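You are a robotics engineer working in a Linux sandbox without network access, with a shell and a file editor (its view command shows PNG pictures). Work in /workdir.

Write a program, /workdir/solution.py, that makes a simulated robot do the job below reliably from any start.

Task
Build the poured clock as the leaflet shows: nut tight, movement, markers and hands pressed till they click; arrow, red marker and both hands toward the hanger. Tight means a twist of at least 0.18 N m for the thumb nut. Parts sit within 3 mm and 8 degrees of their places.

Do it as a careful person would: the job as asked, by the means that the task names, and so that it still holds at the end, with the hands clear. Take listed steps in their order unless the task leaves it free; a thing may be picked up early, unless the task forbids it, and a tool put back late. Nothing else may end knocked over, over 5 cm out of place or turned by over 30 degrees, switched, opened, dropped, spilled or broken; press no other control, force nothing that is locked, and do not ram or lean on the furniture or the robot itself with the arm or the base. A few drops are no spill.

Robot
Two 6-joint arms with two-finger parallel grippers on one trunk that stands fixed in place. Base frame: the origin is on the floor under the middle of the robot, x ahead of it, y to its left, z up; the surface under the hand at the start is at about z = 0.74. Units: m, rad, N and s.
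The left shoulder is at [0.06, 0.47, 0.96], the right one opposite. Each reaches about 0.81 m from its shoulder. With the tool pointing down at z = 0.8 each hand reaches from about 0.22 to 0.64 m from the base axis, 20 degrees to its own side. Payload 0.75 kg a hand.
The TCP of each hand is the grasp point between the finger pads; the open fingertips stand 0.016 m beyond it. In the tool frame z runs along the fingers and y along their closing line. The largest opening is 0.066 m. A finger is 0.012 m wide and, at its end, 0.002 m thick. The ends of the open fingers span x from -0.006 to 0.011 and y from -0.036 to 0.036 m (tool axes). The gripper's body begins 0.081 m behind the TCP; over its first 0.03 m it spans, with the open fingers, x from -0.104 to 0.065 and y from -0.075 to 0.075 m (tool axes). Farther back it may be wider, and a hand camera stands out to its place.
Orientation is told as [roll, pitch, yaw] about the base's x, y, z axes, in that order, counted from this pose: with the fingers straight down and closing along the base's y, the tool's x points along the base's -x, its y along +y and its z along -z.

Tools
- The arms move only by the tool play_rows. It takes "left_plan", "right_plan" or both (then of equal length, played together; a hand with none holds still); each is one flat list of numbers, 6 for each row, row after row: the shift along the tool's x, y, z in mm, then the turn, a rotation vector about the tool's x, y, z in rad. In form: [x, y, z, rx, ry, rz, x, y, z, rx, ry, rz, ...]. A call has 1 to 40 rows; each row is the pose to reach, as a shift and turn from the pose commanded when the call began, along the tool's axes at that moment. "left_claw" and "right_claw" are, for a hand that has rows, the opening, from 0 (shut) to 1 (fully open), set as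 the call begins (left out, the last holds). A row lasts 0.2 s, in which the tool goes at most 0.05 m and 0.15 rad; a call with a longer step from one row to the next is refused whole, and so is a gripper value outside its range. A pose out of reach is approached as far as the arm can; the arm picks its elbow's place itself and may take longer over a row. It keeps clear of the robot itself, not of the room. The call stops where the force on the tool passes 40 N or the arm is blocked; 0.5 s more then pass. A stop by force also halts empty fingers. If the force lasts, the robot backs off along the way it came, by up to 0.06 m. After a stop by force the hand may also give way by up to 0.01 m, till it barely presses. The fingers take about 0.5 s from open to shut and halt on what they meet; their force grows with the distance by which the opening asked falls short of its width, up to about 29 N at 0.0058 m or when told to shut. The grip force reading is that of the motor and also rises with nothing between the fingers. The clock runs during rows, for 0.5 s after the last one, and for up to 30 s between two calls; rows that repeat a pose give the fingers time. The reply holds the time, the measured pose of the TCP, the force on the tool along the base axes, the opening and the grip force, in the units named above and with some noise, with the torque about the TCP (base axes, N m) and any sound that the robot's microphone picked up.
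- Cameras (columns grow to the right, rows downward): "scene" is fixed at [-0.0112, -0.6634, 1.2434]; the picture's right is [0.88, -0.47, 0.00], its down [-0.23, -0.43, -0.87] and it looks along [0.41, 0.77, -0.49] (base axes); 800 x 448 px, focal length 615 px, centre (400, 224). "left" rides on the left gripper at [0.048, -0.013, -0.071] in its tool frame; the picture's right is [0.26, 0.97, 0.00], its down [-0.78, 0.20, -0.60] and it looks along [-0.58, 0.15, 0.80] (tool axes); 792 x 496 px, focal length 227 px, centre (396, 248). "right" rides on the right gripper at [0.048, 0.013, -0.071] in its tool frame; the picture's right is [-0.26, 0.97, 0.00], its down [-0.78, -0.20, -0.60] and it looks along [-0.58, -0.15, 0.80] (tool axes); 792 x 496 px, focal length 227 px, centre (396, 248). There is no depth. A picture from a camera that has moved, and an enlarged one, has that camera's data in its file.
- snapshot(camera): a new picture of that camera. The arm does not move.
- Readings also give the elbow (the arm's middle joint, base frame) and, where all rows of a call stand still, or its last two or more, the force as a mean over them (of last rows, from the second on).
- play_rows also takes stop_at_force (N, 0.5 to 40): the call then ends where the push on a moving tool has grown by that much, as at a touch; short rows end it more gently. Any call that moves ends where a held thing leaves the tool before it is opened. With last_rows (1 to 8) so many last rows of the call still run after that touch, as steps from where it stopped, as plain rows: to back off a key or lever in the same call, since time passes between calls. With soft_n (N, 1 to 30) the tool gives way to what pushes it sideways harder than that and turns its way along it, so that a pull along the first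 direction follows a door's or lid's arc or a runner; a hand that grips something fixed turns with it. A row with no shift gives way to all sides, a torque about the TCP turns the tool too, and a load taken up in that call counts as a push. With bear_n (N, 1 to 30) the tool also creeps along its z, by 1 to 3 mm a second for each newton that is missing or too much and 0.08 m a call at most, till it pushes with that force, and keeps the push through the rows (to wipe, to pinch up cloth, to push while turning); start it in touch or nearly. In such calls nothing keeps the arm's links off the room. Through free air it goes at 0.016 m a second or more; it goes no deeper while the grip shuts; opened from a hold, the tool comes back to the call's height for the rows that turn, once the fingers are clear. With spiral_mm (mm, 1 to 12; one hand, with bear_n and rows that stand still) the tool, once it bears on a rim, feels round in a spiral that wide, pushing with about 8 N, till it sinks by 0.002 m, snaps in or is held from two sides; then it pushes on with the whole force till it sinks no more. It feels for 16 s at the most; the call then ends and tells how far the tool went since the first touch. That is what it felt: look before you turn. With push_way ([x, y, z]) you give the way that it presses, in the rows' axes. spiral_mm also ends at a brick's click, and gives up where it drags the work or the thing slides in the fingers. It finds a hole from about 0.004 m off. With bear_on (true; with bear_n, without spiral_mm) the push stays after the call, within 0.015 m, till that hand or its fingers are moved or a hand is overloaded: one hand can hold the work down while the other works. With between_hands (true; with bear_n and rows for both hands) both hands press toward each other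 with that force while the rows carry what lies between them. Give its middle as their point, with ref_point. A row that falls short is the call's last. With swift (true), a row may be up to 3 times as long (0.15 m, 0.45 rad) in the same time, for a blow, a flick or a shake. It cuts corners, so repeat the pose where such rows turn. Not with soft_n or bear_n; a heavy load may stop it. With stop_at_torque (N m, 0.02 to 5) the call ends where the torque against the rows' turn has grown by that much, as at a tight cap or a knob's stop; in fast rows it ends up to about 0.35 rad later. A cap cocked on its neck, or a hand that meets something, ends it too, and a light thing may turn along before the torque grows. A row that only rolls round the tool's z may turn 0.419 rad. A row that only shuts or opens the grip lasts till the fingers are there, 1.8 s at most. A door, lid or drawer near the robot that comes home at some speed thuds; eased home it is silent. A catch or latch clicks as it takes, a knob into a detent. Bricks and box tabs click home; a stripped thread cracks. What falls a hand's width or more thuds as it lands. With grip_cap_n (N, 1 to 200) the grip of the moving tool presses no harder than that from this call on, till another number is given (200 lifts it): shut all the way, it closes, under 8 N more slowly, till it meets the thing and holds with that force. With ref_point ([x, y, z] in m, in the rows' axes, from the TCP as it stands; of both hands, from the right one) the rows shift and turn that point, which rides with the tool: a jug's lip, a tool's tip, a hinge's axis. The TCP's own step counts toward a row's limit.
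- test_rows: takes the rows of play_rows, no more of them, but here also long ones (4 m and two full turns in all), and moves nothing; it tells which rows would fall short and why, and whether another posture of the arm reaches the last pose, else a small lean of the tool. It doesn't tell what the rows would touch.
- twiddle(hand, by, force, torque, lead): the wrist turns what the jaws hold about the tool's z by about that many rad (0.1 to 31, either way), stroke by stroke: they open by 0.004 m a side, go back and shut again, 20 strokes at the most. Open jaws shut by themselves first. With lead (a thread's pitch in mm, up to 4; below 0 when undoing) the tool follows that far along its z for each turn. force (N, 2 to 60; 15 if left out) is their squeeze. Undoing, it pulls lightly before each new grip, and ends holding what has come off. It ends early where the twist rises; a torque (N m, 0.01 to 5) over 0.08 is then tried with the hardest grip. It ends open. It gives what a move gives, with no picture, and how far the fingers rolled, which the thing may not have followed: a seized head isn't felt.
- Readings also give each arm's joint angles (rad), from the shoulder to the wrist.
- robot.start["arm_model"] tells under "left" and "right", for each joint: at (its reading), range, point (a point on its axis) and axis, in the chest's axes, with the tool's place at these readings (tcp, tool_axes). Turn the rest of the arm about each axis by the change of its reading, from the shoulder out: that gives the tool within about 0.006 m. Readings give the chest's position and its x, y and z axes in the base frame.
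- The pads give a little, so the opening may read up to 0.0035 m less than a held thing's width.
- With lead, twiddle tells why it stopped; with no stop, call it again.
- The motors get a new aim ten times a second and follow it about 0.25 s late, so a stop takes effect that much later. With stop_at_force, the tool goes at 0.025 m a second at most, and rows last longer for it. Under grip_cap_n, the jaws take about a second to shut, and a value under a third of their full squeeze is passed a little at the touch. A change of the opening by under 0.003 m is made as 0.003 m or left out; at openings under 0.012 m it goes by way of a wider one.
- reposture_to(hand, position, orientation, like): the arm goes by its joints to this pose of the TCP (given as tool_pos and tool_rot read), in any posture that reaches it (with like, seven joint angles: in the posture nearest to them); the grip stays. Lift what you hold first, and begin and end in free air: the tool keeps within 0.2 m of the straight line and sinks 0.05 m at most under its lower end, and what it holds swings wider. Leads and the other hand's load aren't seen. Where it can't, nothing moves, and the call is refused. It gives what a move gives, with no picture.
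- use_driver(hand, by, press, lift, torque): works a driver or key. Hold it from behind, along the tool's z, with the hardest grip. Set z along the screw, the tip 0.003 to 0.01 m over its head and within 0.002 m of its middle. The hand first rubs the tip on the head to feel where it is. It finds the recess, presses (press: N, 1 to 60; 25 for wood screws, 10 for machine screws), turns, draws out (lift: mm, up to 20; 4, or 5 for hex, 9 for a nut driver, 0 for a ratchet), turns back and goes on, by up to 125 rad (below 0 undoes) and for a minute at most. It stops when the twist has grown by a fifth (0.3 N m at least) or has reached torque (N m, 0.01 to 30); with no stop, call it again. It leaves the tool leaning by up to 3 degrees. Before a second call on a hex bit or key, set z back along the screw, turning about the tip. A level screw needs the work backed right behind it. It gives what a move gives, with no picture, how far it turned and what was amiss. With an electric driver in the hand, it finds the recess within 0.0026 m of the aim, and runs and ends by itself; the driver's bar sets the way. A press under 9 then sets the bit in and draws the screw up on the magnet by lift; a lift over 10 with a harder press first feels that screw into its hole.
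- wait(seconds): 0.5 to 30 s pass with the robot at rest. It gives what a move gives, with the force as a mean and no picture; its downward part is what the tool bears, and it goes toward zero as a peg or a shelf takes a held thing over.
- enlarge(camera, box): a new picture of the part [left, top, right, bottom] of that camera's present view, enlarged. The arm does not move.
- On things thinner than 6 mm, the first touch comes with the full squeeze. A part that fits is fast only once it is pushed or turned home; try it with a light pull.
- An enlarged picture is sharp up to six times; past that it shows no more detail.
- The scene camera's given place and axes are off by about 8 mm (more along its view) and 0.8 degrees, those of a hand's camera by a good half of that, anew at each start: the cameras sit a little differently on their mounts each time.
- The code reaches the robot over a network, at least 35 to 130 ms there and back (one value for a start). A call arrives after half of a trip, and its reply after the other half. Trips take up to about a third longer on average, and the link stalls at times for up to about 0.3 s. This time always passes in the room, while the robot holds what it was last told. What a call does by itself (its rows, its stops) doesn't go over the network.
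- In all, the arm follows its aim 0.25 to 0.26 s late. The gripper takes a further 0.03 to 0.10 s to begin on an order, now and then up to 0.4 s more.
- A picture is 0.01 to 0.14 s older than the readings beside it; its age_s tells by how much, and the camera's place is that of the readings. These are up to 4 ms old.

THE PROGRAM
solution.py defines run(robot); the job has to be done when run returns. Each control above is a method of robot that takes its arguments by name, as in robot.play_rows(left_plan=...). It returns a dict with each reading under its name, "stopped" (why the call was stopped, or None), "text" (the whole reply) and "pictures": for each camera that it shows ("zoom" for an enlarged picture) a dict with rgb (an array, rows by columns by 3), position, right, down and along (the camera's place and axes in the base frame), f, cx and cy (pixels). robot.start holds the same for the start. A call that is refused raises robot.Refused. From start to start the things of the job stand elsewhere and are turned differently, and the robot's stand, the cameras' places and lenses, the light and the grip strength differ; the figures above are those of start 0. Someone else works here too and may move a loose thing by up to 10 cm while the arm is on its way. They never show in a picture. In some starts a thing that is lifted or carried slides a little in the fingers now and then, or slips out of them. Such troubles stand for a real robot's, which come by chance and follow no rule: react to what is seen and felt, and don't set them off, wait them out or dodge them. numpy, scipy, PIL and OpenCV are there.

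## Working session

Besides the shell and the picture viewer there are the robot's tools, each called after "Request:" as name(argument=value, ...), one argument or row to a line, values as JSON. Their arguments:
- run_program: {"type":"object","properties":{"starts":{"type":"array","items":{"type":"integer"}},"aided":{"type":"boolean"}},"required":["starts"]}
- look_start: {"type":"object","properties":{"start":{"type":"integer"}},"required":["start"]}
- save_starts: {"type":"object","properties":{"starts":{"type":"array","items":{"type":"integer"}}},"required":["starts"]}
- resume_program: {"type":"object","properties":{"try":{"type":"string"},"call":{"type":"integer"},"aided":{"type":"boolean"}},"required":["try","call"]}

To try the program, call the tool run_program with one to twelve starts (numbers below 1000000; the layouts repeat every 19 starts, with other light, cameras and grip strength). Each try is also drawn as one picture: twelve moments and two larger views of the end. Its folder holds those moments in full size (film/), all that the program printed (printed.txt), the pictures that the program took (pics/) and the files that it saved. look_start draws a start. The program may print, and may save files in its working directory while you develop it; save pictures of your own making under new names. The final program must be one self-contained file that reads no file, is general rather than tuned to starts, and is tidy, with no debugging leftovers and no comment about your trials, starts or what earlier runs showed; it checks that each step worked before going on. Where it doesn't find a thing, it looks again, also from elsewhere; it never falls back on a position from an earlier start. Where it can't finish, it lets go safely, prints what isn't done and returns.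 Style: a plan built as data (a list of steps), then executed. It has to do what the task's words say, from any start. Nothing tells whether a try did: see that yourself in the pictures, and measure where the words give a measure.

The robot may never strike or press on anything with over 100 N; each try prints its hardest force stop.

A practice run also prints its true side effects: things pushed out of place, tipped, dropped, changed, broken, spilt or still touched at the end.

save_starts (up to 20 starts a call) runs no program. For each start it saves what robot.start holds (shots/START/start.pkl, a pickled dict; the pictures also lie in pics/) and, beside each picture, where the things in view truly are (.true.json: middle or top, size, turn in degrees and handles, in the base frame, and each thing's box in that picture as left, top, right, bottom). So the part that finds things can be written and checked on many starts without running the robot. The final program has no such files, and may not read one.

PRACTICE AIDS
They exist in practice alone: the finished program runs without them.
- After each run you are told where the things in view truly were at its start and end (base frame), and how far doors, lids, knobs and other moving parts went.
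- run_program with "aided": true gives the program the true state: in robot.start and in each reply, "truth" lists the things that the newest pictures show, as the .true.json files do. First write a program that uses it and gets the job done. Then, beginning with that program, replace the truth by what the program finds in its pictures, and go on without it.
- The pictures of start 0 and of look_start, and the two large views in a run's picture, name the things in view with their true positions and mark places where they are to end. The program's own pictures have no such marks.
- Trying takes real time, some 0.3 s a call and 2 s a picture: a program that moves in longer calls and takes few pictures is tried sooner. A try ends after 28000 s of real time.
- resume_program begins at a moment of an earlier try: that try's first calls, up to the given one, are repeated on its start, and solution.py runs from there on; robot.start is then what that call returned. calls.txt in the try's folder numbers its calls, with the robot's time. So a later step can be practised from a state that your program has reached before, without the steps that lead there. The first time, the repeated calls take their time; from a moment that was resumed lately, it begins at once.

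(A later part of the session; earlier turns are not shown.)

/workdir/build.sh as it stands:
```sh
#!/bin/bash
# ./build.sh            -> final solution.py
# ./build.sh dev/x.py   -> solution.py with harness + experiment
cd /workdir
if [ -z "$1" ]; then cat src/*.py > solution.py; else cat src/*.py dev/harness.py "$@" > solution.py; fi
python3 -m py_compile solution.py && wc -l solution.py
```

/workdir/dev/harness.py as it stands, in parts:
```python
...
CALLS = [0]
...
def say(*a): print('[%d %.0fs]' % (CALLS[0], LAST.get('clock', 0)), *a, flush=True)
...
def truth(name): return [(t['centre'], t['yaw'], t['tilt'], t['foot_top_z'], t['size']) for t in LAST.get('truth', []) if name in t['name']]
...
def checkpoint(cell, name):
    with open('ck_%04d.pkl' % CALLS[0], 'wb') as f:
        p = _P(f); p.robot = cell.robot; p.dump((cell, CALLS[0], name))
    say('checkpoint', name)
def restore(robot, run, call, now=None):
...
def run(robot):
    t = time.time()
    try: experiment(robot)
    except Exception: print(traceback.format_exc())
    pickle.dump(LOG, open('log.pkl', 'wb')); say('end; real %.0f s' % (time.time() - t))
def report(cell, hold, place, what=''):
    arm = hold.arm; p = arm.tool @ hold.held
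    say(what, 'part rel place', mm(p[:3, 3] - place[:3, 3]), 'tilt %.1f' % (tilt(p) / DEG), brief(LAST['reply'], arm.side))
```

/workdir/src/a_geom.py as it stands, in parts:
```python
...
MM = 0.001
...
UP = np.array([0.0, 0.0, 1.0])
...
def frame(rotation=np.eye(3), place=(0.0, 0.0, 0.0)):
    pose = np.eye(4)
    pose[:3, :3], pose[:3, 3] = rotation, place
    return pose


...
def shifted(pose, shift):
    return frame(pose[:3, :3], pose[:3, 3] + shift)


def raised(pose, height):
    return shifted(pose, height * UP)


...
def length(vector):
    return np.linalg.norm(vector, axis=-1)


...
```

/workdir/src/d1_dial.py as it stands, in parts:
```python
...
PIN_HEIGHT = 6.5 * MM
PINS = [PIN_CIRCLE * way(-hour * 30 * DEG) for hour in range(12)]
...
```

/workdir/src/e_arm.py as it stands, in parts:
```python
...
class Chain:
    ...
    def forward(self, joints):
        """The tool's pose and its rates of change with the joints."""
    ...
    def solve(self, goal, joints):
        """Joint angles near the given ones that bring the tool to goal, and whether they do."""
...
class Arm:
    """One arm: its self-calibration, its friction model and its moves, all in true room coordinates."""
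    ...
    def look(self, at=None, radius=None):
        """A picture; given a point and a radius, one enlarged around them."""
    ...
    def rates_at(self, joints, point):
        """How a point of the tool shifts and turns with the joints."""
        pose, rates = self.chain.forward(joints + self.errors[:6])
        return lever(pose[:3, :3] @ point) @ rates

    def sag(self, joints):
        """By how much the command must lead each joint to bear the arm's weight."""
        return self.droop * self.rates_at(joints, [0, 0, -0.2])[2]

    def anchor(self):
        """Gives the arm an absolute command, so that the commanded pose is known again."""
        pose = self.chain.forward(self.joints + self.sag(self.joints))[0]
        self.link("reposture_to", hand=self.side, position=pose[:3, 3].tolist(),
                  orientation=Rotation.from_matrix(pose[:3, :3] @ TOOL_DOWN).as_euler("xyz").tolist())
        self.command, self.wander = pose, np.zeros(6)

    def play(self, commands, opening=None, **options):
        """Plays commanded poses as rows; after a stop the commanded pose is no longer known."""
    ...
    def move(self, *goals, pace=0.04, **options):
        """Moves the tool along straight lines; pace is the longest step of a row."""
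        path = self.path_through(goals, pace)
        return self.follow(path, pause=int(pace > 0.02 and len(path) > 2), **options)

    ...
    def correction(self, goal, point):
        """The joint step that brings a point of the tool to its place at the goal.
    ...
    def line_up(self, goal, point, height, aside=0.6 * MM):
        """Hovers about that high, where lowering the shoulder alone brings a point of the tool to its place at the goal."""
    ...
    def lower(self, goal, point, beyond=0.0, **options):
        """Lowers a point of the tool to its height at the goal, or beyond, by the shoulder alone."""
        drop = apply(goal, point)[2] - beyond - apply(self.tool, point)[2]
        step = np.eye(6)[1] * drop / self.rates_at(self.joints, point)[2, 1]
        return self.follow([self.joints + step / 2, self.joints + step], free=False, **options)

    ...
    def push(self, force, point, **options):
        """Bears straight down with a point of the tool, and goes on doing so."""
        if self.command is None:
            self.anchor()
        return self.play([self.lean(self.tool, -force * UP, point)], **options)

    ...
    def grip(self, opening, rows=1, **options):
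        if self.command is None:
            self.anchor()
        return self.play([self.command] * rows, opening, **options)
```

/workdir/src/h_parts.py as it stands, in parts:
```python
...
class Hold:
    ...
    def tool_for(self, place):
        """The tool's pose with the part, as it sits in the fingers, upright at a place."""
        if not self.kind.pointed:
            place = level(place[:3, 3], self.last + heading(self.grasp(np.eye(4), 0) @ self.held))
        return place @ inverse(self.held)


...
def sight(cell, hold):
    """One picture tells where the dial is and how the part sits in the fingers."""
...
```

```bash
cd /workdir && cat src/d1_dial.py; for f in x4 x6 x7 x8 x9 x11 x12; do echo "#### $f"; cat dev/$f.py; done
```

```text
# ---------------------------------------------------------------- searching a plane

class Plan:
    """A view redrawn as seen from straight above, on a square patch of a level plane."""

    def __init__(self, view, centre, half, step):
        ticks = np.arange(-half, half + step / 2, step)
        self.step = step
        self.points = centre + np.stack([*np.meshgrid(ticks, ticks), np.zeros((len(ticks),) * 2)], -1)
        seen = apply(inverse(view.pose), self.points)
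        self.valid = view.shows(seen.reshape(-1, 3), margin=1.5 * MM).reshape(seen.shape[:2])
        self.colours = np.log(sample(view.softened(step / length(seen[len(ticks) // 2, len(ticks) // 2])), view.pixels(seen)) + 12)

    def mean(self, values, inner, outer):
        """Mean of the values over a ring round each point, and the share of that ring that is seen."""
        size = int(outer / self.step) + 1
        radii = np.hypot(*np.mgrid[-size:size + 1, -size:size + 1]) * self.step
        kernel = ((radii >= inner) & (radii <= outer)).astype(np.float32)
        total, share = (cv2.filter2D(layer.astype(np.float32), -1, kernel / kernel.sum(), borderType=cv2.BORDER_CONSTANT)
                        for layer in (values * self.valid, self.valid))
        return total / np.maximum(share, 1e-3), share

    def discs(self, values, radius, least, seen_share=0.5, around=1.35):
        """Centres of discs in which the values exceed those around, the clearest first."""
        inside, share = self.mean(values, 0, 0.9 * radius)
        outside, rim_share = self.mean(values, 1.05 * radius, around * radius)
        score = np.where((share > seen_share) & (rim_share > 0.6 * seen_share), (inside - outside) * np.minimum(1, 0.7 + share / 2), 0)
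        width = 2 * int(radius / self.step) + 1
        peaks = (score > least) & (score >= cv2.dilate(score, np.ones((width, width), np.uint8)))
        return self.points[peaks][np.argsort(-score[peaks])]


def colours_at(view, pose, points):
    """Logarithmic colours at points (mm) of a thing whose pose in the camera's frame is given, and which are seen."""
    seen = apply(pose, np.asarray(points) * MM)
    return np.log(sample(view.image, view.pixels(seen)) + 12), view.shows(seen)


def best_heading(view, pose, spots, tone, count=180):
    """Turns a thing about its axis to where its spots show the tone most; also tells how clearly."""
    angles = np.arange(count) * 2 * np.pi / count
    colours, shown = colours_at(view, pose, np.vstack([spots @ turn_z(a).T for a in angles]))
    values, shown = (colours @ tone).reshape(count, -1), shown.reshape(count, -1)
    if not shown.any():
        return pose, 0.0
    scores = np.where(shown, values - np.median(values[shown]), 0).mean(1)
    scores = (scores + np.roll(scores, 1) + np.roll(scores, -1)) / 3
    return pose @ frame(turn_z(angles[scores.argmax()])), scores.max()


def ring(radius, height, count=36, at=(0.0, 0.0)):
    angles = np.arange(count) * 2 * np.pi / count
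    return np.c_[at[0] + radius * np.cos(angles), at[1] + radius * np.sin(angles), np.full(count, float(height))]


def drum(radius, low, high, count=36, at=(0.0, 0.0)):
    return np.vstack([ring(radius, low, count, at), ring(radius, high, count, at)])


def block(xs, ys, zs):
    return np.array([[x, y, z] for x in xs for y in ys for z in zs], float)


def facing(points, eye):
    return points[:, :2] @ eye[:2] > (points[:, :2] ** 2).sum(1)


# ---------------------------------------------------------------- the dial
# Every thing's frame has z up and x toward the hanger, the arrow, the twelve or the hand's tip.

DIAL_RADIUS = 100 * MM
PIN_CIRCLE = 78 * MM
PIN_HEIGHT = 6.5 * MM
PINS = [PIN_CIRCLE * way(-hour * 30 * DEG) for hour in range(12)]
DIAL_ROUND = [Piece(drum(100, -6, 0, 120), COOL, False, 160), Piece(ring(11, 0), LIGHT, False, 30)]
DIAL = [Piece(drum(100, -6, 0, 120), ANY, False, 160), DIAL_ROUND[1]] + [piece for pin in np.array(PINS) / MM for piece in (
    Piece(ring(5, 0, 24, pin), ANY, False, 20),
    Piece(np.vstack([drum(2, 0, 5, 12, pin), ring(1.1, 6.5, 12, pin)]), ANY, True, 8))]


def dial_places(view, centre, half):
    plan = Plan(view, centre, half, 3 * MM)
    teal = (plan.colours @ COOL > 0.38).astype(np.uint8)
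    return plan.discs(cv2.morphologyEx(teal, cv2.MORPH_CLOSE, np.ones((3, 3), np.uint8)), DIAL_RADIUS, 0.4, 0.3)


def fit_dial(view, place):
    """The bare dial by its outline, its pins and its red disc, or None."""
    seen = fit_placed(view, DIAL_ROUND[:1], level(place), [20, 20, 15, 3, 3, 1], 22 * MM)
    seen = fit_placed(view, DIAL_ROUND, seen.pose, [5, 5, 5, 4, 4, 1], 4 * MM)
    local, redness = best_heading(view, seen.local, ring(3.6, 0, 12, PINS[0] / MM), RED, 360)
    seen = fit_placed(view, DIAL, view.pose @ local, [3, 3, 3, 2, 2, 2], 1.5 * MM)
    return seen if redness > 0.5 and seen.quality > 0.45 and seen.count > 200 else None


class Pattern:
    """The dial's poured pattern, taken from one picture; it gives the dial's exact pose in others."""

    STEP = 0.5 * MM
    SIZE = 440
    PATCH = 10

    def __init__(self, sighting):
        self.grid = self.points(np.stack(np.meshgrid(*[np.arange(self.SIZE)] * 2), -1))
        self.sift = cv2.SIFT_create(1500)
        shade = self.flatten(sighting.view, sighting.local)
        self.keys, self.looks = self.features(shade)
        self.detail = self.details(shade)
        spots = np.mgrid[20:self.SIZE - 20:11, 20:self.SIZE - 20:11].reshape(2, -1).T
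        points = self.points(spots)
        keep = (length(points) < DIAL_RADIUS - 6 * MM) & (length(points[:, None] - PINS).min(1) > 9 * MM)
        keep &= sighting.view.shows(apply(sighting.local, points), margin=3 * MM)
        self.spots = np.array([s for s in spots[keep] if self.patch(self.detail, s, self.PATCH).std() > 3])

    def points(self, spots):
        flat = (np.asarray(spots, float) - (self.SIZE - 1) / 2) * self.STEP
        return np.concatenate([flat, np.zeros_like(flat[..., :1])], -1)

    def flatten(self, view, pose):
        image = view.softened(self.STEP / max(pose[2, 3], 0.1)) @ np.float32([0.6, 0.4, 0])
        return sample(image, view.pixels(apply(pose, self.grid)))

    def features(self, shade):
        keys, looks = self.sift.detectAndCompute(shade.astype(np.uint8), (length(self.grid) < DIAL_RADIUS - 3 * MM).astype(np.uint8))
        return np.array([key.pt for key in keys]), looks

    @staticmethod
    def details(shade):
        return cv2.GaussianBlur(shade, (0, 0), 1.0) - cv2.GaussianBlur(shade, (0, 0), 5)

    @staticmethod
    def patch(image, spot, half):
        return image[spot[1] - half:spot[1] + half + 1, spot[0] - half:spot[0] + half + 1]

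    def rough_pose(self, view, pose, prior):
        keys, looks = self.features(self.flatten(view, pose))
        pairs = cv2.BFMatcher().knnMatch(self.looks, looks, k=2) if len(keys) > 5 else []
        pairs = [best for best, second in pairs if best.distance < 0.8 * second.distance]
        if len(pairs) < 6:
            return pose
        own, other = self.keys[[m.queryIdx for m in pairs]], keys[[m.trainIdx for m in pairs]]
        motion, agree = cv2.estimateAffinePartial2D(own, other, ransacReprojThreshold=5.0)
        if motion is None or agree.sum() < 6 or abs(np.log(length(motion[:, 0]))) > 0.3:
            return pose
        middle = self.points(motion @ [(self.SIZE - 1) / 2, (self.SIZE - 1) / 2, 1])
        moved, agree = pose @ level(middle, bearing(motion[:, 0])), agree.ravel() > 0
        pixels = view.pixels(apply(pose, self.points(other[agree])))
        return fit_points(view, self.points(own[agree]), pixels, moved, prior, 2.0)[0]

    def matches(self, view, pose, reach):
        detail, own, other = self.details(self.flatten(view, pose)), [], []
        for spot in self.spots[view.shows(apply(pose, self.points(self.spots)), margin=2.5 * MM, border=8)]:
            fit = cv2.matchTemplate(self.patch(detail, spot, self.PATCH + reach), self.patch(self.detail, spot, self.PATCH), cv2.TM_CCOEFF_NORMED)
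            _, best, _, (x, y) = cv2.minMaxLoc(fit)
            if best > 0.8 and 0 < min(x, y) and max(x, y) < 2 * reach:
                near = fit[y - 1:y + 2, x - 1:x + 2]
                mixed = (near[0, 0] + near[2, 2] - near[0, 2] - near[2, 0]) / 4
                bend = np.array([[near[1] @ [1, -2, 1], mixed], [mixed, near[:, 1] @ [1, -2, 1]]])
                if np.linalg.eigvalsh(bend).max() < -0.025:
                    own.append(spot)
                    other.append(spot + [x - reach, y - reach] - np.linalg.solve(bend, [near[1, 2] - near[1, 0], near[2, 1] - near[0, 1]]) / 2)
        return np.reshape(own, (-1, 2)), np.reshape(other, (-1, 2))

    def find(self, view, guess, spread=(20, 20, 8, 3, 3, 20)):
        """The dial near a guessed pose in the room, or None."""
        camera = view.pose
        prior = belief(spread, camera[:3, :3].T)
        pose = self.rough_pose(view, inverse(camera) @ guess, prior)
        for reach in (8, 3):
            own, other = self.matches(view, pose, reach)
            if len(own) < 8:
                return None
            pixels = view.pixels(apply(pose, self.points(other)))
            blur = max(0.3, 0.08 * MM * view.focal / np.median(apply(pose, self.points(own))[:, 2]))
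            pose, information, good = fit_points(view, self.points(own), pixels, pose, prior, blur)
        return Sighting(view, pose, information, good.mean(), int(good.sum())) if good.sum() >= 8 and good.mean() > 0.5 else None
#### x4
def experiment(robot):
    cell = Cell(robot); arm = cell.left
    find_cameras(cell); study_dial(cell); say(arm.errors, pp(cell.dial), truth('dial'))
    place_case(cell); say(pp(cell.case))
    travel(arm, viewing_pose(arm, cell.case[:3, 3], 0.25)); cell.case = locator(arm, 'case', case_places, fit_case, TABLE, 0.12)(cell.case); say(pp(cell.case), truth('case'))
    find_movement(cell); say(pp(cell.movement), truth('movement'), arm.bias, arm.band)
    def grasp(m): return hand_pose(apply(m, [-5 * MM, 0, 9 * MM]), heading(m))
    m = approach(arm, cell.movement, grasp, 0.06, 0.066, locator(arm, 'movement', movement_places, fit_movement, TRAY, 0.05)); g = grasp(m)
    take(arm, g, 56 * MM, 0.018)
    held = inverse(arm.tool) @ m
    r = arm.move(raised(arm.tool, 0.03)); say(brief(r))
    seat = lambda: raised(cell.case, CASE_FLOOR)
    travel(arm, raised(seat(), 0.025) @ inverse(held))
    for h in (0.010,):
        v = arm.look(); s = fit_held(v, MOVEMENT, held, [2, 2, 2, 2, 2, 3], 4 * MM); say(pg(held, s.in_hand)); held = s.in_hand
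        c = fit_placed(v, CASE, cell.case, [3, 3, 1, .3, .3, 2], 2.5 * MM, loops_of(v, MOVEMENT, s.local)); overlay(v, [(MOVEMENT, s.local), (CASE, c.local)])
        say(s.quality, c.quality, pg(cell.case, c.pose), 'part:', pg(seat(), s.pose)); cell.case = levelled(c.pose, TABLE)
        goal = raised(seat(), h) @ inverse(held); arm.move(goal, pace=0.012); arm.settle(goal, 0.8 * MM); say(pg(seat(), arm.tool @ held))
    cell.held = held; checkpoint(cell, 'over')
    goal = seat() @ inverse(held)
    r = arm.move(raised(goal, 0.002), pace=0.004, free=False); say(pg(seat(), arm.tool @ held), brief(r))
    r = arm.play([arm.command] * 3, bear_n=22, spiral_mm=4); say(pg(seat(), arm.tool @ held), brief(r))
    v = arm.look(); s = fit_held(v, MOVEMENT, held, [2, 2, 2, 2, 2, 3], 4 * MM); say(pg(held, s.in_hand), truth('movement'), truth('case'))
    arm.anchor(); let_go(arm, 0.066); checkpoint(cell, 'in')
#### x6
def experiment(robot):
    cell = restore(robot, '013_start0', 58); arm = cell.left; held = cell.held
    for a in cell.arms: a.droop = np.array([0, 0.042, 0.035, 0, 0, 0]); a.wander = np.zeros(6)
    seat = lambda: raised(cell.case, CASE_FLOOR)
    point = apply(held, [-0.005, 0, 0])
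    for k in range(5):
        goal = raised(seat(), 5.5 * MM) @ inverse(held)
        a = arm.line_up(goal, point, 4 * MM); say('aside', mm(a), pg(seat(), arm.tool @ held))
        r = arm.lower(goal, point, 5 * MM); say(pg(seat(), arm.tool @ held), brief(r), truth('movement'))
        v = arm.look(); s = fit_held(v, MOVEMENT, held, [2, 2, 2, 2, 2, 3], 3 * MM); say('in hand', pg(held, s.in_hand), s.quality)
        if (arm.tool @ held)[2, 3] - seat()[2, 3] < 3.5 * MM: break
    goal = arm.tool
    for f in (5, 10, 15, 20, 25, 30):
        r = arm.play([arm.lean(goal, -f * UP, point)] * 2); say(f, pg(seat(), arm.tool @ held), brief(r), truth('movement'))
    v = arm.look(); s = fit_held(v, MOVEMENT, held, [2, 2, 2, 2, 2, 3], 3 * MM); say('in hand', pg(held, s.in_hand), s.quality, truth('movement'))
    r = arm.play([arm.lean(arm.tool, 0 * UP, point)] * 2); arm.grip(0.066); arm.move(raised(arm.tool, 0.06)); arm.look(); say(truth('movement'))
    checkpoint(cell, 'in')
#### x7
def experiment(robot):
    cell = restore(robot, '015_start0', 73); arm = cell.left
    travel(arm, viewing_pose(arm, cell.case[:3, 3], 0.22)); v = arm.look(cell.case[:3, 3], 0.12)
    m = fit_placed(v, MOVEMENT, raised(cell.case, CASE_FLOOR), [5, 5, 3, 1, 1, 2], 4 * MM)
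    c = fit_placed(v, CASE_OUTSIDE, cell.case, [5, 5, 3, 1, 1, 2], 4 * MM); say(pp(m.pose), m.quality, pp(c.pose), c.quality, truth('case'))
    cell.case = levelled(c.pose, TABLE)
    def grasp(d): return hand_pose(apply(d, [0, 87.7 * MM, -1.6 * MM]), heading(d), lean=-18 * DEG)
    def locate(guess):
        s = cell.pattern.find(arm.look(), guess); say('dial', pp(s.pose), s.count); return level(s.pose[:3, 3], heading(s.pose))
    d = approach(arm, cell.dial, grasp, 0.05, 0.04, locate)
    take(arm, grasp(d), 26 * MM, 0.015); say(brief(LAST['reply']), pg(grasp(d), arm.tool), truth('dial'))
    held = inverse(arm.tool) @ d
    def see():
        s = cell.pattern.find(arm.look(), arm.tool @ held, (5, 5, 5, 5, 5, 5)); say('held', pg(arm.tool @ held, s.pose), s.count, pp(s.pose), truth('dial')); return s.in_hand
    held = see()
    r = arm.move(raised(arm.tool, 0.035), pace=0.015); say(brief(r)); held = see()
    seat = raised(cell.case, FACE)
    arm.move(raised(seat, 0.058) @ inverse(held), pace=0.03); held = see()
    cell.held = held; checkpoint(cell, 'over')
    point = held[:3, 3]
    goal = raised(seat, 0.035) @ inverse(held); arm.move(raised(goal, 0.008), pace=0.012); arm.line_up(goal, point, 5 * MM); say(pg(seat, arm.tool @ held))
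    r = arm.lower(goal, point, 4 * MM); say(pg(seat, arm.tool @ held), brief(r)); held = see()
    for h in (24, 17, 10, 4, -2):
        r = arm.move(raised(seat, h * MM) @ inverse(held), pace=0.004, free=False); say(h, pg(seat, arm.tool @ held), brief(r), truth('case')); held = see()
    arm.grip(0.04); arm.move(raised(arm.tool, 0.05)); s = cell.pattern.find(arm.look(), seat); say(pp(s.pose), truth('dial'), truth('case'))
    checkpoint(cell, 'on')
#### x8
def experiment(robot):
    cell = restore(robot, '016_start0', 102); arm = cell.right
    cell.dial = raised(cell.case, FACE); mid = cell.dial[:3, 3]
    cell.park(cell.left)
    for d, tw, p in ((0.25, 0, 0), (0.17, 0, 0.5), (0.17, 1.2, 0), (0.17, -1.2, 0)):
        travel(arm, viewing_pose(arm, mid, d, tw, p)); s = cell.pattern.find(arm.look(), cell.dial, (20, 20, 15, 6, 6, 10))
        say(pp(s.pose), s.count); arm.learn(s, TABLE + FACE, 'dial'); cell.dial = levelled(s.pose, TABLE + FACE); say('   ', pp(s.pose), arm.errors[:9])
    cell.parts = []
    for x, y in ((0.36, -0.2), (0.5, -0.2), (0.66, -0.2)):
        spot = np.array([x, y, TRAY]); travel(arm, viewing_pose(arm, spot, 0.3, -outward(arm, spot) * 0.6)); v = arm.look(spot, 0.14); t = time.time()
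        found = parts_in(v, KINDS, spot, 0.2); overlay(v, [(k.shape, s.local) for k, s in found])
        for k, s in found: say(k.name, pp(s.pose), round(s.quality, 2))
        say(time.time() - t); cell.parts += [(k, s.pose) for k, s in found]
        print([(t['name'], t['centre'], t['size'], t['foot_top_z'], t['yaw']) for t in LAST['truth'] if 'hand' in t['name']])
    arm.grip(0.066); checkpoint(cell, 'surveyed')
#### x9
def experiment(robot):
    cell = restore(robot, '018_start0', 130); arm = cell.right; hold = cell.hold
    get = lambda k: next(p for kk, p in cell.parts if kk is k)
    arm.move(hold.tool_for(raised(cell.dial, 1.5 * MM)), pace=0.004, free=False); report(cell, hold, cell.dial)
    arm.grip(0.042); arm.move(raised(arm.tool, 0.04)); arm.look(cell.dial[:3, 3], 0.04); say(truth('washer'), truth('dial'))
    n = levelled(get(NUT), TRAY)
    hold = plan_hold([arm], NUT, n, cell.dial); say(hold.pitch / DEG, hold.first / DEG, hold.last / DEG, hold.cost)
    pick(cell, hold, n); say(truth('nut'))
    travel(arm, hold.tool_for(raised(cell.dial, 0.040))); sight(cell, hold); say(truth('nut'), truth('dial'))
    cell.hold = hold
    point = hold.held[:3, 3]
    goal = hold.tool_for(raised(cell.dial, 0.029)); arm.line_up(goal, point, 4 * MM, 1.0 * MM); report(cell, hold, cell.dial, 'lined')
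    checkpoint(cell, 'nut over')
    arm.move(hold.tool_for(raised(cell.dial, 4 * MM)), pace=0.004, free=False); report(cell, hold, cell.dial)
    sight(cell, hold); report(cell, hold, cell.dial)
    arm.grip(0.042); arm.move(raised(arm.tool, 0.04)); arm.look(cell.dial[:3, 3], 0.04); say(truth('nut'), truth('dial'))
    arm.grip(0.066); checkpoint(cell, 'nut on')
#### x11
def experiment(robot):
    cell = restore(robot, '019_start0', 149); arm = cell.right
    left_dial = shifted(raised(cell.case, FACE), [-0.0002, -0.002, 0]); d = left_dial[:2, 3] - cell.dial[:2, 3]; say(d, heading(left_dial) - heading(cell.dial))
    arm.errors[6:8] += d; cell.parts = [(k, shifted(p, np.r_[d, 0])) for k, p in cell.parts]; cell.dial = left_dial
    tighten_nut(cell); cell.park(cell.left); checkpoint(cell, 'tight')
    kind = BRASS_MARKER
    m = levelled(next(p for kk, p in cell.parts if kk is kind), TRAY); seat = lambda: cell.dial @ frame(place=PINS[9])
    hold = plan_hold([arm], kind, m, seat(), bearing(seat()[:3, 3] - cell.dial[:3, 3])); say(hold.pitch / DEG, hold.first / DEG, hold.last / DEG, hold.cost)
    pick(cell, hold, m)
    travel(arm, hold.tool_for(raised(seat(), 0.013))); sight(cell, hold); point = hold.held[:3, 3]
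    cell.hold = hold; arm.grip(0); checkpoint(cell, 'marker over')
    for off in ((3, 0), (0, 2.2), (-2.2, 0), (0, -1.5), (1.5, 0), (0, 0)):
        goal = hold.tool_for(shifted(seat(), np.r_[np.array(off) * MM, PIN_HEIGHT]))
        arm.line_up(goal, point, 3 * MM); report(cell, hold, seat(), 'lined %s' % (off,))
        arm.lower(goal, point, 5 * MM); report(cell, hold, seat(), '   down')
    sight(cell, hold); report(cell, hold, seat())
    for f in (5, 10, 15, 20, 25, 30):
        arm.push(f, point); report(cell, hold, seat(), f)
    sight(cell, hold); report(cell, hold, seat()); say(truth('quarter'))
    arm.push(0, point, opening=0.031); arm.move(raised(arm.tool, 0.03)); arm.look(seat()[:3, 3], 0.03); say(truth('quarter'))
    arm.grip(0.04); checkpoint(cell, 'one')
#### x12
def experiment(robot):
    cell = restore(robot, '024_start0', 229); arm = cell.right; hold = cell.hold; seat = lambda: cell.dial @ frame(place=PINS[9])
    sight(cell, hold); point = hold.held[:3, 3]
    goal = hold.tool_for(shifted(seat(), np.r_[1.5 * MM, 0, PIN_HEIGHT]))
    arm.line_up(goal, point, 4 * MM, 1 * MM); report(cell, hold, seat(), 'lined')
    arm.lower(goal, point, 3 * MM); report(cell, hold, seat(), '   down')
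    r = arm.play([arm.command] * 2, bear_n=15, spiral_mm=3, push_way=(arm.tool[:3, :3].T @ -UP).tolist()); report(cell, hold, seat(), 'spiral')
    print({k: v for k, v in r.items() if not k.startswith(('left', 'chest', 'truth', 'pictures', 'text'))}); say(truth('quarter'), truth('poured'))
    try: sight(cell, hold)
    except Trouble as t: say(t)
    report(cell, hold, seat())
    arm.anchor(); arm.grip(0.031); arm.move(raised(arm.tool, 0.03)); arm.look(seat()[:3, 3], 0.03); say(truth('quarter'))
```

```bash
cd /workdir && tail -40 runs/024_start0/printed.txt | cut -c1-260; echo; cat runs/025_start0/printed.txt | cut -c1-330; echo; cat runs/026_start0/printed.txt | cut -c1-250; cat dev/x13.py dev/viz.py
```

```text
[234 295s] lined (0, 2.2) part rel place [0.5 3.2 9.3] tilt 1.2 F[5.4, 12.9, -3.7] T[-0.08, 0.07, 0.07] w15.7 g29 
[235 296s]    down part rel place [-0.1  0.3  4.4] tilt 0.8 F[-4.0, -10.8, 3.5] T[0.09, -0.03, 0.05] w15.7 g29 
[240 300s] lined (-2.2, 0) part rel place [-1.3 -0.6 11. ] tilt 1.2 F[-0.1, -2.2, -1.0] T[-0.09, 0.07, 0.09] w15.7 g29 
[241 301s]    down part rel place [-0.8 -0.4  9. ] tilt 1.1 F[1.0, 1.2, 2.6] T[-0.1, 0.08, 0.05] w15.7 g29 
[245 304s] lined (0, -1.5) part rel place [ 0.4 -0.2 11.4] tilt 1.0 F[1.2, 3.6, -1.6] T[0.08, -0.01, -0.06] w15.7 g29 
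[246 305s]    down part rel place [-0.5 -2.8  5. ] tilt 0.5 F[-0.9, -5.0, 3.6] T[0.03, -0.04, 0.06] w15.7 g29 
[251 308s] lined (1.5, 0) part rel place [ 2.6 -1.2  7.4] tilt 0.8 F[4.3, 8.1, -1.0] T[-0.11, 0.06, 0.02] w15.7 g30 
[252 309s]    down part rel place [ 1.3 -2.6  4.9] tilt 0.6 F[-2.9, -8.6, 3.6] T[0.09, -0.06, 0.06] w15.7 g29 
[257 313s] lined (0, 0) part rel place [-0.2 -2.   7.6] tilt 0.9 F[-1.4, -5.6, -1.7] T[0.12, -0.04, 0.07] w15.7 g29 
[258 314s]    down part rel place [-0.9 -2.2  5.2] tilt 0.8 F[1.0, -0.7, 3.0] T[-0.1, 0.06, -0.03] w15.7 g29 
[259 314s]   sight: held [-0.1  0.1  0.3] mm [-0.1 -0.1  1. ] deg 1.0 14 | dial ('[ 0.  -0.1  0.1] mm [ 0.  -0.   0.1] deg', 136)
[259 314s]  part rel place [-0.9 -1.9  4.9] tilt 0.8 F[1.0, -0.7, 3.0] T[-0.1, 0.06, -0.03] w15.7 g29 
[260 315s] 5 part rel place [-1.2 -2.5  4.5] tilt 0.7 F[4.7, 10.4, 7.3] T[-0.03, -0.03, 0.0] w15.7 g29 
[261 316s] 10 part rel place [-3.  -6.6  0.8] tilt 0.2 F[2.4, 3.6, 13.2] T[0.16, -0.11, 0.02] w15.9 g29 
[262 317s] 15 part rel place [-3.1 -8.9  0.2] tilt 0.7 F[5.1, 9.1, 15.9] T[0.3, -0.16, 0.01] w15.7 g29 
[263 317s] 20 part rel place [ -4.9 -13.7  -3. ] tilt 1.8 F[1.7, 2.7, 20.0] T[0.34, -0.18, -0.02] w15.7 g29 
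[264 318s] 25 part rel place [ -5.  -15.   -2.9] tilt 2.2 F[3.6, 7.8, 25.0] T[0.48, -0.18, -0.07] w15.7 g29 
[265 319s] 30 part rel place [ -5.9 -16.2  -3.1] tilt 2.6 F[8.2, 18.6, 27.7] T[0.54, -0.24, -0.11] w15.7 g29 
[266 319s]   sight: held [0.4 0.  0.2] mm [-0.  -0.   0.1] deg 0.5 7 | dial ('[ 0.1 -0.2 -0.6] mm [-0.  -0.2  0.3] deg', 67)
[266 319s]  part rel place [ -5.8 -16.1  -2.7] tilt 2.5 F[8.2, 18.6, 27.7] T[0.54, -0.24, -0.11] w15.7 g29 
[266 319s] [([0.301, 0.121, 0.781], 126.0, 72, [0.769, 0.793], [0.017, 0.017, 0.011]), ([0.387, -0.122, 0.75], 89.0, 0, [0.744, 0.755], [0.017, 0.017, 0.011]), ([0.384, -0.278, 0.75], 89.0, 0, [0.744, 0.755], [0.017, 0.017, 0.011])]
Traceback (most recent call last):
  File "solution.py", line 1512, in run
    try: experiment(robot)
         ~~~~~~~~~~^^^^^^^
  File "solution.py", line 1537, in experiment
    arm.push(0, point, opening=0.031); arm.move(raised(arm.tool, 0.03)); arm.look(seat()[:3, 3], 0.03); say(truth('quarter'))
    ~~~~~~~~^^^^^^^^^^^^^^^^^^^^^^^^^
  File "solution.py", line 1046, in push
    return self.play([self.lean(self.tool, -force * UP, point)], **options)
           ~~~~~~~~~^^^^^^^^^^^^^^^^^^^^^^^^^^^^^^^^^^^^^^^^^^^^^^^^^^^^^^^
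  File "solution.py", line 925, in play
    reply = self.link("play_rows", **arguments)
  File "solution.py", line 1459, in _dev_link
    r = _link(self, name, **a); CALLS[0] += 1
  File "solution.py", line 1117, in link
    raise Trouble(f"{name} was refused: {refusal}") from None
<run_path>.Trouble: play_rows was refused: row 1 steps farther than a row can; nothing moved

[266 319s] end; real 447 s

[230 0s]   sight: held [ 0.2  0.1 -0.5] mm [-0.1  0.1  0.6] deg 0.91 41 | dial ('[ 0.3 -0.5 -0.1] mm [-0. -0. -0.] deg', 180)
[232 293s] lined part rel place [ 2.6  1.2 11.6] tilt 0.5 F[4.1, 7.1, -2.1] T[0.1, 0.0, 0.01] w15.7 g29 
[233 294s]    down part rel place [ 1.  -0.7  6.9] tilt 0.1 F[0.5, 2.1, 3.4] T[-0.1, 0.04, -0.04] w15.7 g29 
[234 311s] spiral part rel place [0.4 1.8 0.3] tilt 1.9 F[2.5, 12.9, 5.9] T[0.03, 0.05, 0.06] w15.7 g29 the right tool went since the first touch: [0.0001, 0.0003, -0.0004]
{'stopped': None, 'clock': 311.4, 'right_tool_pos': [0.3102, 0.1269, 0.7947], 'right_tool_rot': [0.061, -0.448, 1.208], 'right_force': [2.5, 12.9, 5.9], 'right_mean force': [-1.8, -1.37, 9.94], 'right_ft_torque': [0.03, 0.05, 0.06], 'right_width': 0.0157, 'right_gripper_force': 29.3, 'right_joint angles': [1.147, 0.969, 0.0, 0.9
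[234 311s] [([0.307, 0.136, 0.779], 99.0, 1, [0.773, 0.784], [0.017, 0.017, 0.011]), ([0.387, -0.122, 0.75], 89.0, 0, [0.744, 0.755], [0.017, 0.017, 0.011]), ([0.384, -0.278, 0.75], 89.0, 0, [0.744, 0.755], [0.017, 0.017, 0.011])] [([0.334, 0.063, 0.77], -69.0, 0, [0.761, 0.778], [0.2, 0.2, 0.017])]
[235 311s]   sight: held [ 0.1  0.1 -0.3] mm [-0.1  0.9  0. ] deg 0.91 41 | dial ('[-6.5 -1.1 -0. ] mm [-0.1 -0.  -5.1] deg', 151)
[235 311s]  part rel place [0.3 0.1 0.7] tilt 1.1 F[2.5, 12.9, 5.9] T[0.03, 0.05, 0.06] w15.7 g29 the right tool went since the first touch: [0.0001, 0.0003, -0.0004]
[239 314s] [([0.307, 0.136, 0.779], 99.0, 0, [0.773, 0.785], [0.017, 0.017, 0.011]), ([0.387, -0.122, 0.75], 89.0, 0, [0.744, 0.755], [0.017, 0.017, 0.011]), ([0.384, -0.278, 0.75], 89.0, 0, [0.744, 0.755], [0.017, 0.017, 0.011])]
[239 314s] end; real 65 s

[240 299s] reposture dt 0.76 std [0.5 0.7 1.2 2.3 1.  2.7]
[[ -7.   -6.4  -6.1  -5.3  -5.   -4.2  -4.9  -5.1  -4.4  -4.8]
 [ -8.   -7.1  -7.5  -7.8  -7.   -6.8  -6.5  -5.6  -6.1  -7.5]
 [-14.2  -4.   -2.3  -1.7  -2.6  -1.9  -2.3  -3.   -1.7   1.1]
 [  4.1   3.9   2.5   1.3   1.   -0.4   0.7   7.6   0.6   1.6]
 [  6.7   2.9  -0.1  -2.   -2.4  -2.5  -1.1  -0.7  -2.    0.2]
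 [  1.3   3.2   3.8   5.5   7.    8.6   5.5  -0.7   7.2   6.2]]
[250 307s] row dt 0.78 std [0.5 0.8 5.5 3.  4.8 3.8]
[[ -3.9  -4.3  -4.4  -3.3  -3.6  -3.4  -3.9  -3.6  -3.   -2.8]
 [ -6.3  -5.7  -5.8  -7.2  -6.4  -5.6  -6.5  -6.4  -7.   -4.7]
 [  1.9   1.3   0.2   9.3   8.2   6.4   8.5  -5.5  -4.4   1.8]
 [ -2.8   2.9  -4.6  -2.3  -1.8   2.3   3.1   0.4  -0.2  -6.4]
 [ -7.2  -2.9  -0.6 -11.9  -6.6  -7.9  -8.7   4.3  -1.7  -4. ]
 [  0.3  -6.    1.7  -3.6  -2.5  -8.8  -9.2  -4.8  -4.1   1.7]]
[260 315s] tiny dt 0.76 std [0.2 0.3 2.6 1.  2.4 0.8]
[[-3.2 -3.  -2.9 -2.7 -2.7 -2.6 -2.8 -2.8 -2.7 -2.3]
 [-4.8 -5.  -3.6 -3.8 -3.6 -4.1 -4.4 -4.4 -4.  -4. ]
 [ 2.3  2.7  1.3  1.7  1.8  3.1  2.4  2.4  1.5 -5.6]
 [-3.9 -3.9 -3.9 -3.9 -2.3 -2.2 -1.4 -1.3 -1.3 -1.6]
 [-1.1 -1.2 -1.2 -1.3 -1.5 -2.3  1.   1.   1.5  5.6]
 [ 0.1  0.3  0.6  0.8  1.7  1.8 -0.4 -0.3 -0.1  0.9]]
[270 322s] zero dt 0.75 std [0.1 0.4 0.6 0.1 0.2 0.2]
[[-2.3 -2.2 -2.2 -2.2 -2.2 -1.9 -1.9 -1.9 -1.8 -1.8]
 [-4.  -3.5 -3.4 -2.9 -2.9 -2.7 -2.6 -2.6 -2.1 -2. ]
 [-5.6 -6.5 -6.4 -7.3 -7.3 -7.8 -7.7 -7.7 -8.5 -8.4]
 [-1.6 -1.7 -1.7 -1.8 -1.8 -1.9 -1.9 -1.9 -1.9 -1.9]
 [ 5.6  6.1  5.8  6.3  6.3  6.5  6.2  6.2  6.7  6.4]
 [ 0.9  1.1  1.1  1.2  1.2  1.5  1.5  1.5  1.6  1.6]]
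[280 336s] row x4 dt 1.35 std [0.3 0.5 1.1 2.5 3.2 3.1]
[[ -2.   -1.5  -1.8  -1.7  -1.   -1.3  -1.3  -0.8  -1.1  -1.3]
 [ -1.1  -0.9  -1.4  -0.1  -2.   -1.2  -1.3  -1.5  -1.8  -1.1]
 [-10.   -1.2   0.3  -1.7   2.3  -0.4  -0.    0.4   0.5  -0.4]
 [  5.8  -1.6   5.3   1.3   2.8  -1.2   2.    7.8   2.6   3.2]
 [  8.4  -3.9   1.4   1.1  -3.8  -4.6   2.3  -1.3  -5.4   3.6]
 [  3.2   7.9  -1.1   5.5   0.3   6.1  -2.5  -0.5   5.    2.5]]
[290 343s] stopforce dt 0.77 std [0.2 0.5 3.  2.  3.6 2.7]
[[ -1.6  -1.5  -0.3  -0.7  -1.   -0.7  -0.5  -0.7  -0.4  -0.9]
 [ -0.5  -0.9  -1.3  -0.9  -1.2  -0.9  -1.5  -0.1  -1.6  -0.4]
 [  0.3   1.6   5.7   6.    4.4   3.8   4.3   1.6  -2.1  -2.1]
 [  1.    1.9  -0.8   1.1   2.2   3.3   2.4  -3.1   1.2   3.2]
 [ -5.7 -11.2  -9.4  -9.   -5.7  -8.3  -8.9  -9.7   1.5  -4.7]
 [ -6.9  -5.6  -2.4  -4.5  -7.9  -8.7  -7.4  -2.   -5.9  -9.8]]
[300 351s] reposture dt 0.76 std [0.2 0.6 2.  3.5 3.9 4.4]
[[-0.9 -0.4 -0.8 -0.4 -0.9 -0.9 -0.7 -1.  -0.7 -0.8]
 [-0.3  1.  -1.2 -0.3  0.1  0.2  0.5  0.6 -0.1 -0.5]
 [-2.  -4.8  0.7 -0.6 -0.6 -1.7 -1.1  0.6  3.6  4.2]
 [ 7.   6.2  3.  -1.   8.1  2.8 -2.   6.3  7.2  5.3]
 [ 2.   0.6  4.4  5.  -3.4 -2.   3.  -4.2 -4.9 -4.3]
 [-1.7 -0.1  4.3  8.5  3.9  8.2 10.9 -3.9  1.1  5.5]]
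[300 351s] end; real 155 s
def experiment(robot):
    cell = restore(robot, '024_start0', 229); arm = cell.right
    arm.move(raised(arm.tool, 0.02)); c = arm.chain.solve(arm.command, arm.joints)[0]
    def rep(c):
        pose = arm.chain.forward(c)[0]
        cell.link("reposture_to", hand=arm.side, position=pose[:3, 3].tolist(), orientation=Rotation.from_matrix(pose[:3, :3] @ TOOL_DOWN).as_euler("xyz").tolist()); arm.command = pose
    def row(c, n=1, **o): arm.play([arm.chain.forward(c)[0]] * n, **o)
    d = np.array([0, 0, 0, 7, 7, 7]) * 0.001; sign = 1
    for name, f, k in (('reposture', rep, 1), ('row', row, 1), ('tiny', row, 0.01), ('zero', row, 0), ('row x4', lambda c: row(c, 4), 1), ('stopforce', lambda c: row(c, stop_at_force=35), 1), ('reposture', rep, 1)):
        out = []; t = LAST.get('clock', 0)
        for i in range(10):
            c = c + sign * d * k; f(c); out.append((c - arm.joints - arm.sag(arm.joints)) * 1e3)
        out = np.array(out); say(name, 'dt %.2f' % ((LAST['clock'] - t) / 10), 'std', np.round(out[2:].std(0), 1)); print(np.round(out.T, 1))
        if k == 1: sign = -sign
import sys,json,pickle,glob
from PIL import Image, ImageDraw
for _f in sorted(glob.glob('/workdir/src/*.py')): exec(compile(open(_f).read(),_f,'exec'))
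np.set_printoptions(precision=4,suppress=True,linewidth=170)
class FakeRobot:
    def __init__(s,n): s.start=pickle.load(open(f'/workdir/shots/{n}/start.pkl','rb'))
def load(f):
    f=f.replace('.png','').replace('.json','')
    j=json.load(open(f+'.json')); p={k:(np.array(v) if isinstance(v,list) else v) for k,v in j.items()}
    p['rgb']=np.array(Image.open(f+'.png').convert('RGB')); return p
def fview(arm,f,opening=0.0661):
    p=load(f); t=picture_pose(p)@inverse(arm.nominal_mount); e=arm.errors; arm.errors=np.zeros(15); q=arm.posture(t); arm.errors=e
    arm.joints=q if q is not None else arm.chain.solve(t,arm.joints)[0]; arm.opening=opening; return View(p,arm)
def draw(view,items=(),mask=False,sc=1):
    im=view.rgb.copy()
    if mask:
        g=np.mgrid[0:view.size[0]:3,0:view.size[1]:3].reshape(2,-1).T; h=~view.shows(view.rays(g)*0.3)
        im[g[h,1],g[h,0]]=(255,0,0)
    im=cv2.resize(im,None,fx=sc,fy=sc,interpolation=cv2.INTER_CUBIC)
    for shape,local,*col in items:
        P,N,_=marks_of(view,shape,local)
        for u in (view.pixels(apply(local,P))+.5)*sc-.5: cv2.circle(im,(int(u[0]*8),int(u[1]*8)),8,col[0] if col else (255,0,255),-1,cv2.LINE_AA,3)
    return im
def sheet(ims,cols=2,sc=1,out='/workdir/pics/m.png',labels=None):
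    ims=[Image.fromarray(i) for i in ims]; w=int(max(i.width for i in ims)*sc); h=int(max(i.height for i in ims)*sc)
    W=Image.new('RGB',(cols*w,((len(ims)+cols-1)//cols)*h))
    for k,i in enumerate(ims):
        i=i.resize((int(i.width*sc),int(i.height*sc)),Image.LANCZOS)
        if labels: ImageDraw.Draw(i).text((3,3),str(labels[k]),fill=(255,0,255))
        W.paste(i,((k%cols)*w,(k//cols)*h))
    W.save(out)
```

View /workdir/start0/pics/000_scene.png

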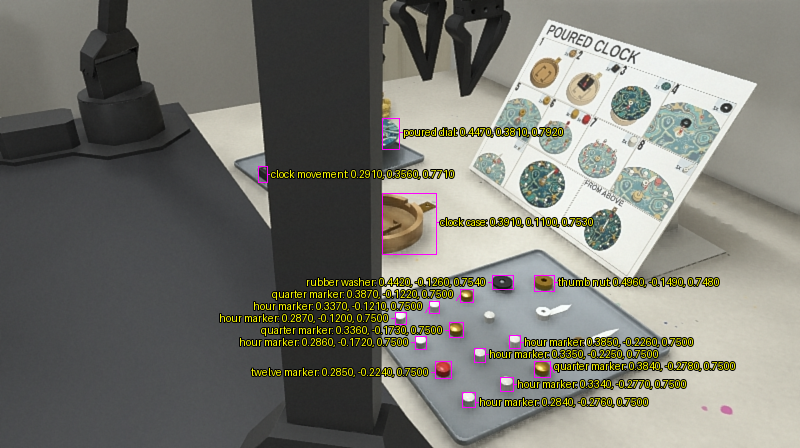

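```bash
cd /workdir && cat >> dev/harness.py <<'E'
FOLLOW = []
_follow = Arm.follow
def _dev_follow(self, path, opening=None, free=True, pause=0, **o):
    if self.command is None: self.anchor()
    q0, w0 = self.joints.copy(), self.wander.copy()
    r = _follow(self, path, opening, free, pause, **o)
    c = self.chain.solve(self.command, self.joints)[0]
    FOLLOW.append(dict(call=CALLS[0], side=self.side, free=free, q0=q0, path=np.array(path), q=self.joints.copy(), c=c, sag=self.sag(self.joints), lever=self.rates_at(self.joints, [0, 0, -0.2])[2], w0=w0, pause=pause))
    return r
Arm.follow = _dev_follow
E
sed -i "s/pickle.dump(LOG, open('log.pkl', 'wb'));/pickle.dump(LOG, open('log.pkl', 'wb')); pickle.dump(FOLLOW, open('follow.pkl', 'wb'));/" dev/harness.py
cat > dev/x14.py <<'E'
def bear(arm, step, force, point, rows=2):
    bend = arm.rates_at(arm.joints, point)[:3].T @ force / arm.STIFFNESS
    slide = np.tanh((step + bend) / 0.003) * (step != 0)
    start = arm.chain.solve(arm.command, arm.joints)[0]
    aim = arm.joints + step + arm.sag(arm.joints) + arm.wander + bend + arm.BAND * slide
    return arm.play([arm.chain.forward(start + (aim - start) * (k + 1) / rows)[0] for k in range(rows)])
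def experiment(robot):
    cell = restore(robot, '024_start0', 229); arm = cell.right; hold = cell.hold; seat = lambda: cell.dial @ frame(place=PINS[9])
    arm.BAND = np.array([4.5, 15, 10, 2.2, 2, 4]) * 0.001
    sight(cell, hold); point = hold.held[:3, 3]
    def rel(): return (arm.tool @ hold.held)[:3, 3] - seat()[:3, 3]
    for n, off in enumerate(((0, 0), (2, 0), (0, 2), (-2, 0), (0, -2), (0, 0), (2.5, 0), (0, 2.5), (0, 0), (0, 0), (0, 0))):
        goal = hold.tool_for(shifted(seat(), np.r_[np.array(off) * MM, PIN_HEIGHT]))
        arm.line_up(goal, point, 3 * MM, 1 * MM); report(cell, hold, seat(), 'lined %s' % (off,))
        arm.lower(goal, point, 5 * MM); report(cell, hold, seat(), '   down')
        for k in range(4):
            if rel()[2] < 3.3 * MM: break
            d = -rel() * [1, 1, 0]; d /= length(d)
            step = arm.correction(hold.tool_for(raised(seat(), rel()[2] - 2.5 * MM)), point); step[[0, 2, 5]] = 0
            bear(arm, step, -2 * UP + (0.6 + 0.4 * k) * d * (length(rel()[:2]) > 0.7 * MM), point); report(cell, hold, seat(), '      steer')
        if n >= 8 and rel()[2] < 3.3 * MM: break
        arm.lower(goal, point, -3.5 * MM); report(cell, hold, seat(), '   up')
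        if n % 3 == 2: sight(cell, hold)
    sight(cell, hold); report(cell, hold, seat())
    for f in (5, 10, 14, 18, 22, 26, 30):
        r = arm.push(f, point); report(cell, hold, seat(), f)
        if r.get('heard'): break
    sight(cell, hold); report(cell, hold, seat()); say(truth('quarter'), truth('poured'))
    arm.push(10, point); arm.push(0, point, opening=0.031); arm.move(raised(arm.tool, 0.03)); arm.look(seat()[:3, 3], 0.03); say(truth('quarter'), truth('poured'))
    arm.grip(0.04); checkpoint(cell, 'one')
E
./build.sh dev/x14.py
```

```text
1557 solution.py
```

Request:
resume_program(
  try="024_start0",
  call=229,
  aided=true,
)

```text
start 0: the program ran to its end; ended at 354 s after 77 calls; force stops 0; side effects: none; picture: runs/027_start0/film.png
truly, at the start (base frame, m): clock case middle [0.391, 0.11, 0.753], turned -78.0 degrees; poured dial middle [0.447, 0.381, 0.792], turned -81.0 degrees; rubber washer middle [0.442, -0.126, 0.754], turned 89.0 degrees; clock movement middle [0.291, 0.356, 0.771], turned -81.0 degrees; thumb nut middle [0.496, -0.149, 0.748], turned -31.0 degrees; twelve marker middle [0.285, -0.224, 0.75], turned 89.0 degrees; hour marker middle [0.334, -0.277, 0.75], turned 89.0 degrees; hour marker middle [0.287, -0.12, 0.75], turned 89.0 degrees; quarter marker middle [0.336, -0.173, 0.75], turned 89.0 degrees; hour marker middle [0.385, -0.226, 0.75], turned 89.0 degrees; hour marker middle [0.284, -0.276, 0.75], turned 89.0 degrees; quarter marker middle [0.387, -0.122, 0.75], turned 89.0 degrees; hour marker middle [0.286, -0.172, 0.75], turned 89.0 degrees; hour marker middle [0.335, -0.225, 0.75], turned 89.0 degrees; quarter marker middle [0.384, -0.278, 0.75], turned 89.0 degrees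; hour marker middle [0.337, -0.121, 0.75], turned 89.0 degrees
truly, at the end (base frame, m): clock case middle [0.348, 0.065, 0.753], turned -51.0 degrees; poured dial middle [0.329, 0.049, 0.769], turned -51.0 degrees; rubber washer middle [0.329, 0.05, 0.774], turned 108.0 degrees; clock movement middle [0.325, 0.046, 0.775], turned -51.0 degrees; thumb nut middle [0.329, 0.049, 0.78], turned -50.0 degrees; twelve marker middle [0.285, -0.224, 0.75], turned 89.0 degrees; hour marker middle [0.334, -0.277, 0.75], turned 89.0 degrees; hour marker middle [0.287, -0.12, 0.75], turned 89.0 degrees; quarter marker middle [0.28, 0.11, 0.778], turned 97.0 degrees; hour marker middle [0.385, -0.226, 0.75], turned 89.0 degrees; hour marker middle [0.284, -0.276, 0.75], turned 89.0 degrees; quarter marker middle [0.387, -0.122, 0.75], turned 89.0 degrees; hour marker middle [0.286, -0.172, 0.75], turned 89.0 degrees; hour marker middle [0.335, -0.225, 0.75], turned 89.0 degrees; quarter marker middle [0.384, -0.278, 0.75], turned 89.0 degrees; hour marker middle [0.337, -0.121, 0.75], turned 89.0 degrees
.2  9.4] tilt 1.1 F[-1.2, -3.7, -3.1] T[0.16, 0.07, 0.05] w15.7 g29 
[286 339s]    down part rel place [-3.8  3.4  3.2] tilt 0.9 F[-0.7, -1.1, 1.6] T[-0.18, 0.1, 0.03] w15.7 g29 
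[287 340s]    up part rel place [-4.3  3.   6.1] tilt 0.9 F[7.0, 15.3, -7.0] T[-0.07, 0.11, 0.06] w15.7 g30 
[290 342s] lined (0, 0) part rel place [0.8 0.5 8.5] tilt 1.7 F[6.3, 14.1, -6.3] T[0.01, 0.23, 0.03] w15.7 g29 
[291 343s]    down part rel place [-0.3 -1.4  4.6] tilt 1.5 F[-2.1, -1.5, 0.9] T[0.02, -0.03, 0.01] w15.7 g29 
[292 344s]       steer part rel place [-2.  -1.4  1.7] tilt 1.2 F[0.8, 3.0, 0.9] T[-0.13, 0.04, -0.03] w15.7 g28 
[293 344s]   sight: held [-0.1  0.2  0.1] mm [-0.1 -0.1  0.6] deg 0.69 31 | dial ('[-1.5 -0.5  0.9] mm [0.7 0.2 0.7] deg', 152)
[293 344s]  part rel place [ 0.1 -0.1 -0.2] tilt 0.9 F[0.8, 3.0, 0.9] T[-0.13, 0.04, -0.03] w15.7 g28 
[294 345s] 5 part rel place [-8.3 -7.1 -9.7] tilt 1.8 F[-1.0, 3.0, 1.9] T[-0.12, -0.1, 0.0] w15.7 g29 
[295 346s] 10 part rel place [ -9.1  -8.2 -10.3] tilt 2.0 F[5.3, 15.9, 7.6] T[-0.03, -0.15, 0.02] w15.7 g29 
[296 346s] 14 part rel place [ -9.3  -8.7 -10.4] tilt 2.1 F[3.6, 10.4, 10.7] T[0.44, -0.23, 0.04] w15.7 g29 
[297 347s] 18 part rel place [-10.1  -9.6 -10.4] tilt 2.3 F[6.6, 15.3, 13.9] T[0.16, -0.18, 0.04] w15.7 g29 
[298 348s] 22 part rel place [-10.4 -10.9 -10.8] tilt 2.5 F[5.5, 17.3, 16.5] T[0.41, -0.33, 0.05] w15.7 g29 
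[299 349s] 26 part rel place [-11.  -12.6 -11.8] tilt 3.1 F[5.7, 14.8, 19.0] T[0.54, -0.29, 0.1] w15.7 g29 
[300 350s] 30 part rel place [-11.3 -13.  -12. ] tilt 3.1 F[7.6, 20.7, 25.0] T[0.57, -0.31, 0.08] w15.7 g28 
[301 350s]   sight: held [-1.5 -0.3 -1.2] mm [-0.1 -0.6  0.4] deg 0.67 31 | dial ('[-4.3 -7.6 -5.1] mm [-3.6 -1.4  5.7] deg', 131)
[301 350s]  part rel place [ 0.  -0.2 -0.1] tilt 2.5 F[7.6, 20.7, 25.0] T[0.57, -0.31, 0.08] w15.7 g28 
[301 350s] [([0.28, 0.11, 0.778], 97.0, 1, [0.772, 0.783], [0.017, 0.017, 0.011]), ([0.387, -0.122, 0.75], 89.0, 0, [0.744, 0.755], [0.017, 0.017, 0.011]), ([0.384, -0.278, 0.75], 89.0, 0, [0.744, 0.755], [0.017, 0.017, 0.011])] [([0.329, 0.049, 0.769], -51.0, 0, [0.761, 0.778], [0.2, 0.2, 0.017])]
[305 353s] [([0.28, 0.11, 0.778], 97.0, 0, [0.772, 0.783], [0.017, 0.017, 0.011]), ([0.387, -0.122, 0.75], 89.0, 0, [0.744, 0.755], [0.017, 0.017, 0.011]), ([0.384, -0.278, 0.75], 89.0, 0, [0.744, 0.755], [0.017, 0.017, 0.011])] [([0.329, 0.049, 0.769], -51.0, 0, [0.761, 0.778], [0.2, 0.2, 0.017])]
[306 354s] checkpoint one
[306 354s] end; real 210 s
```

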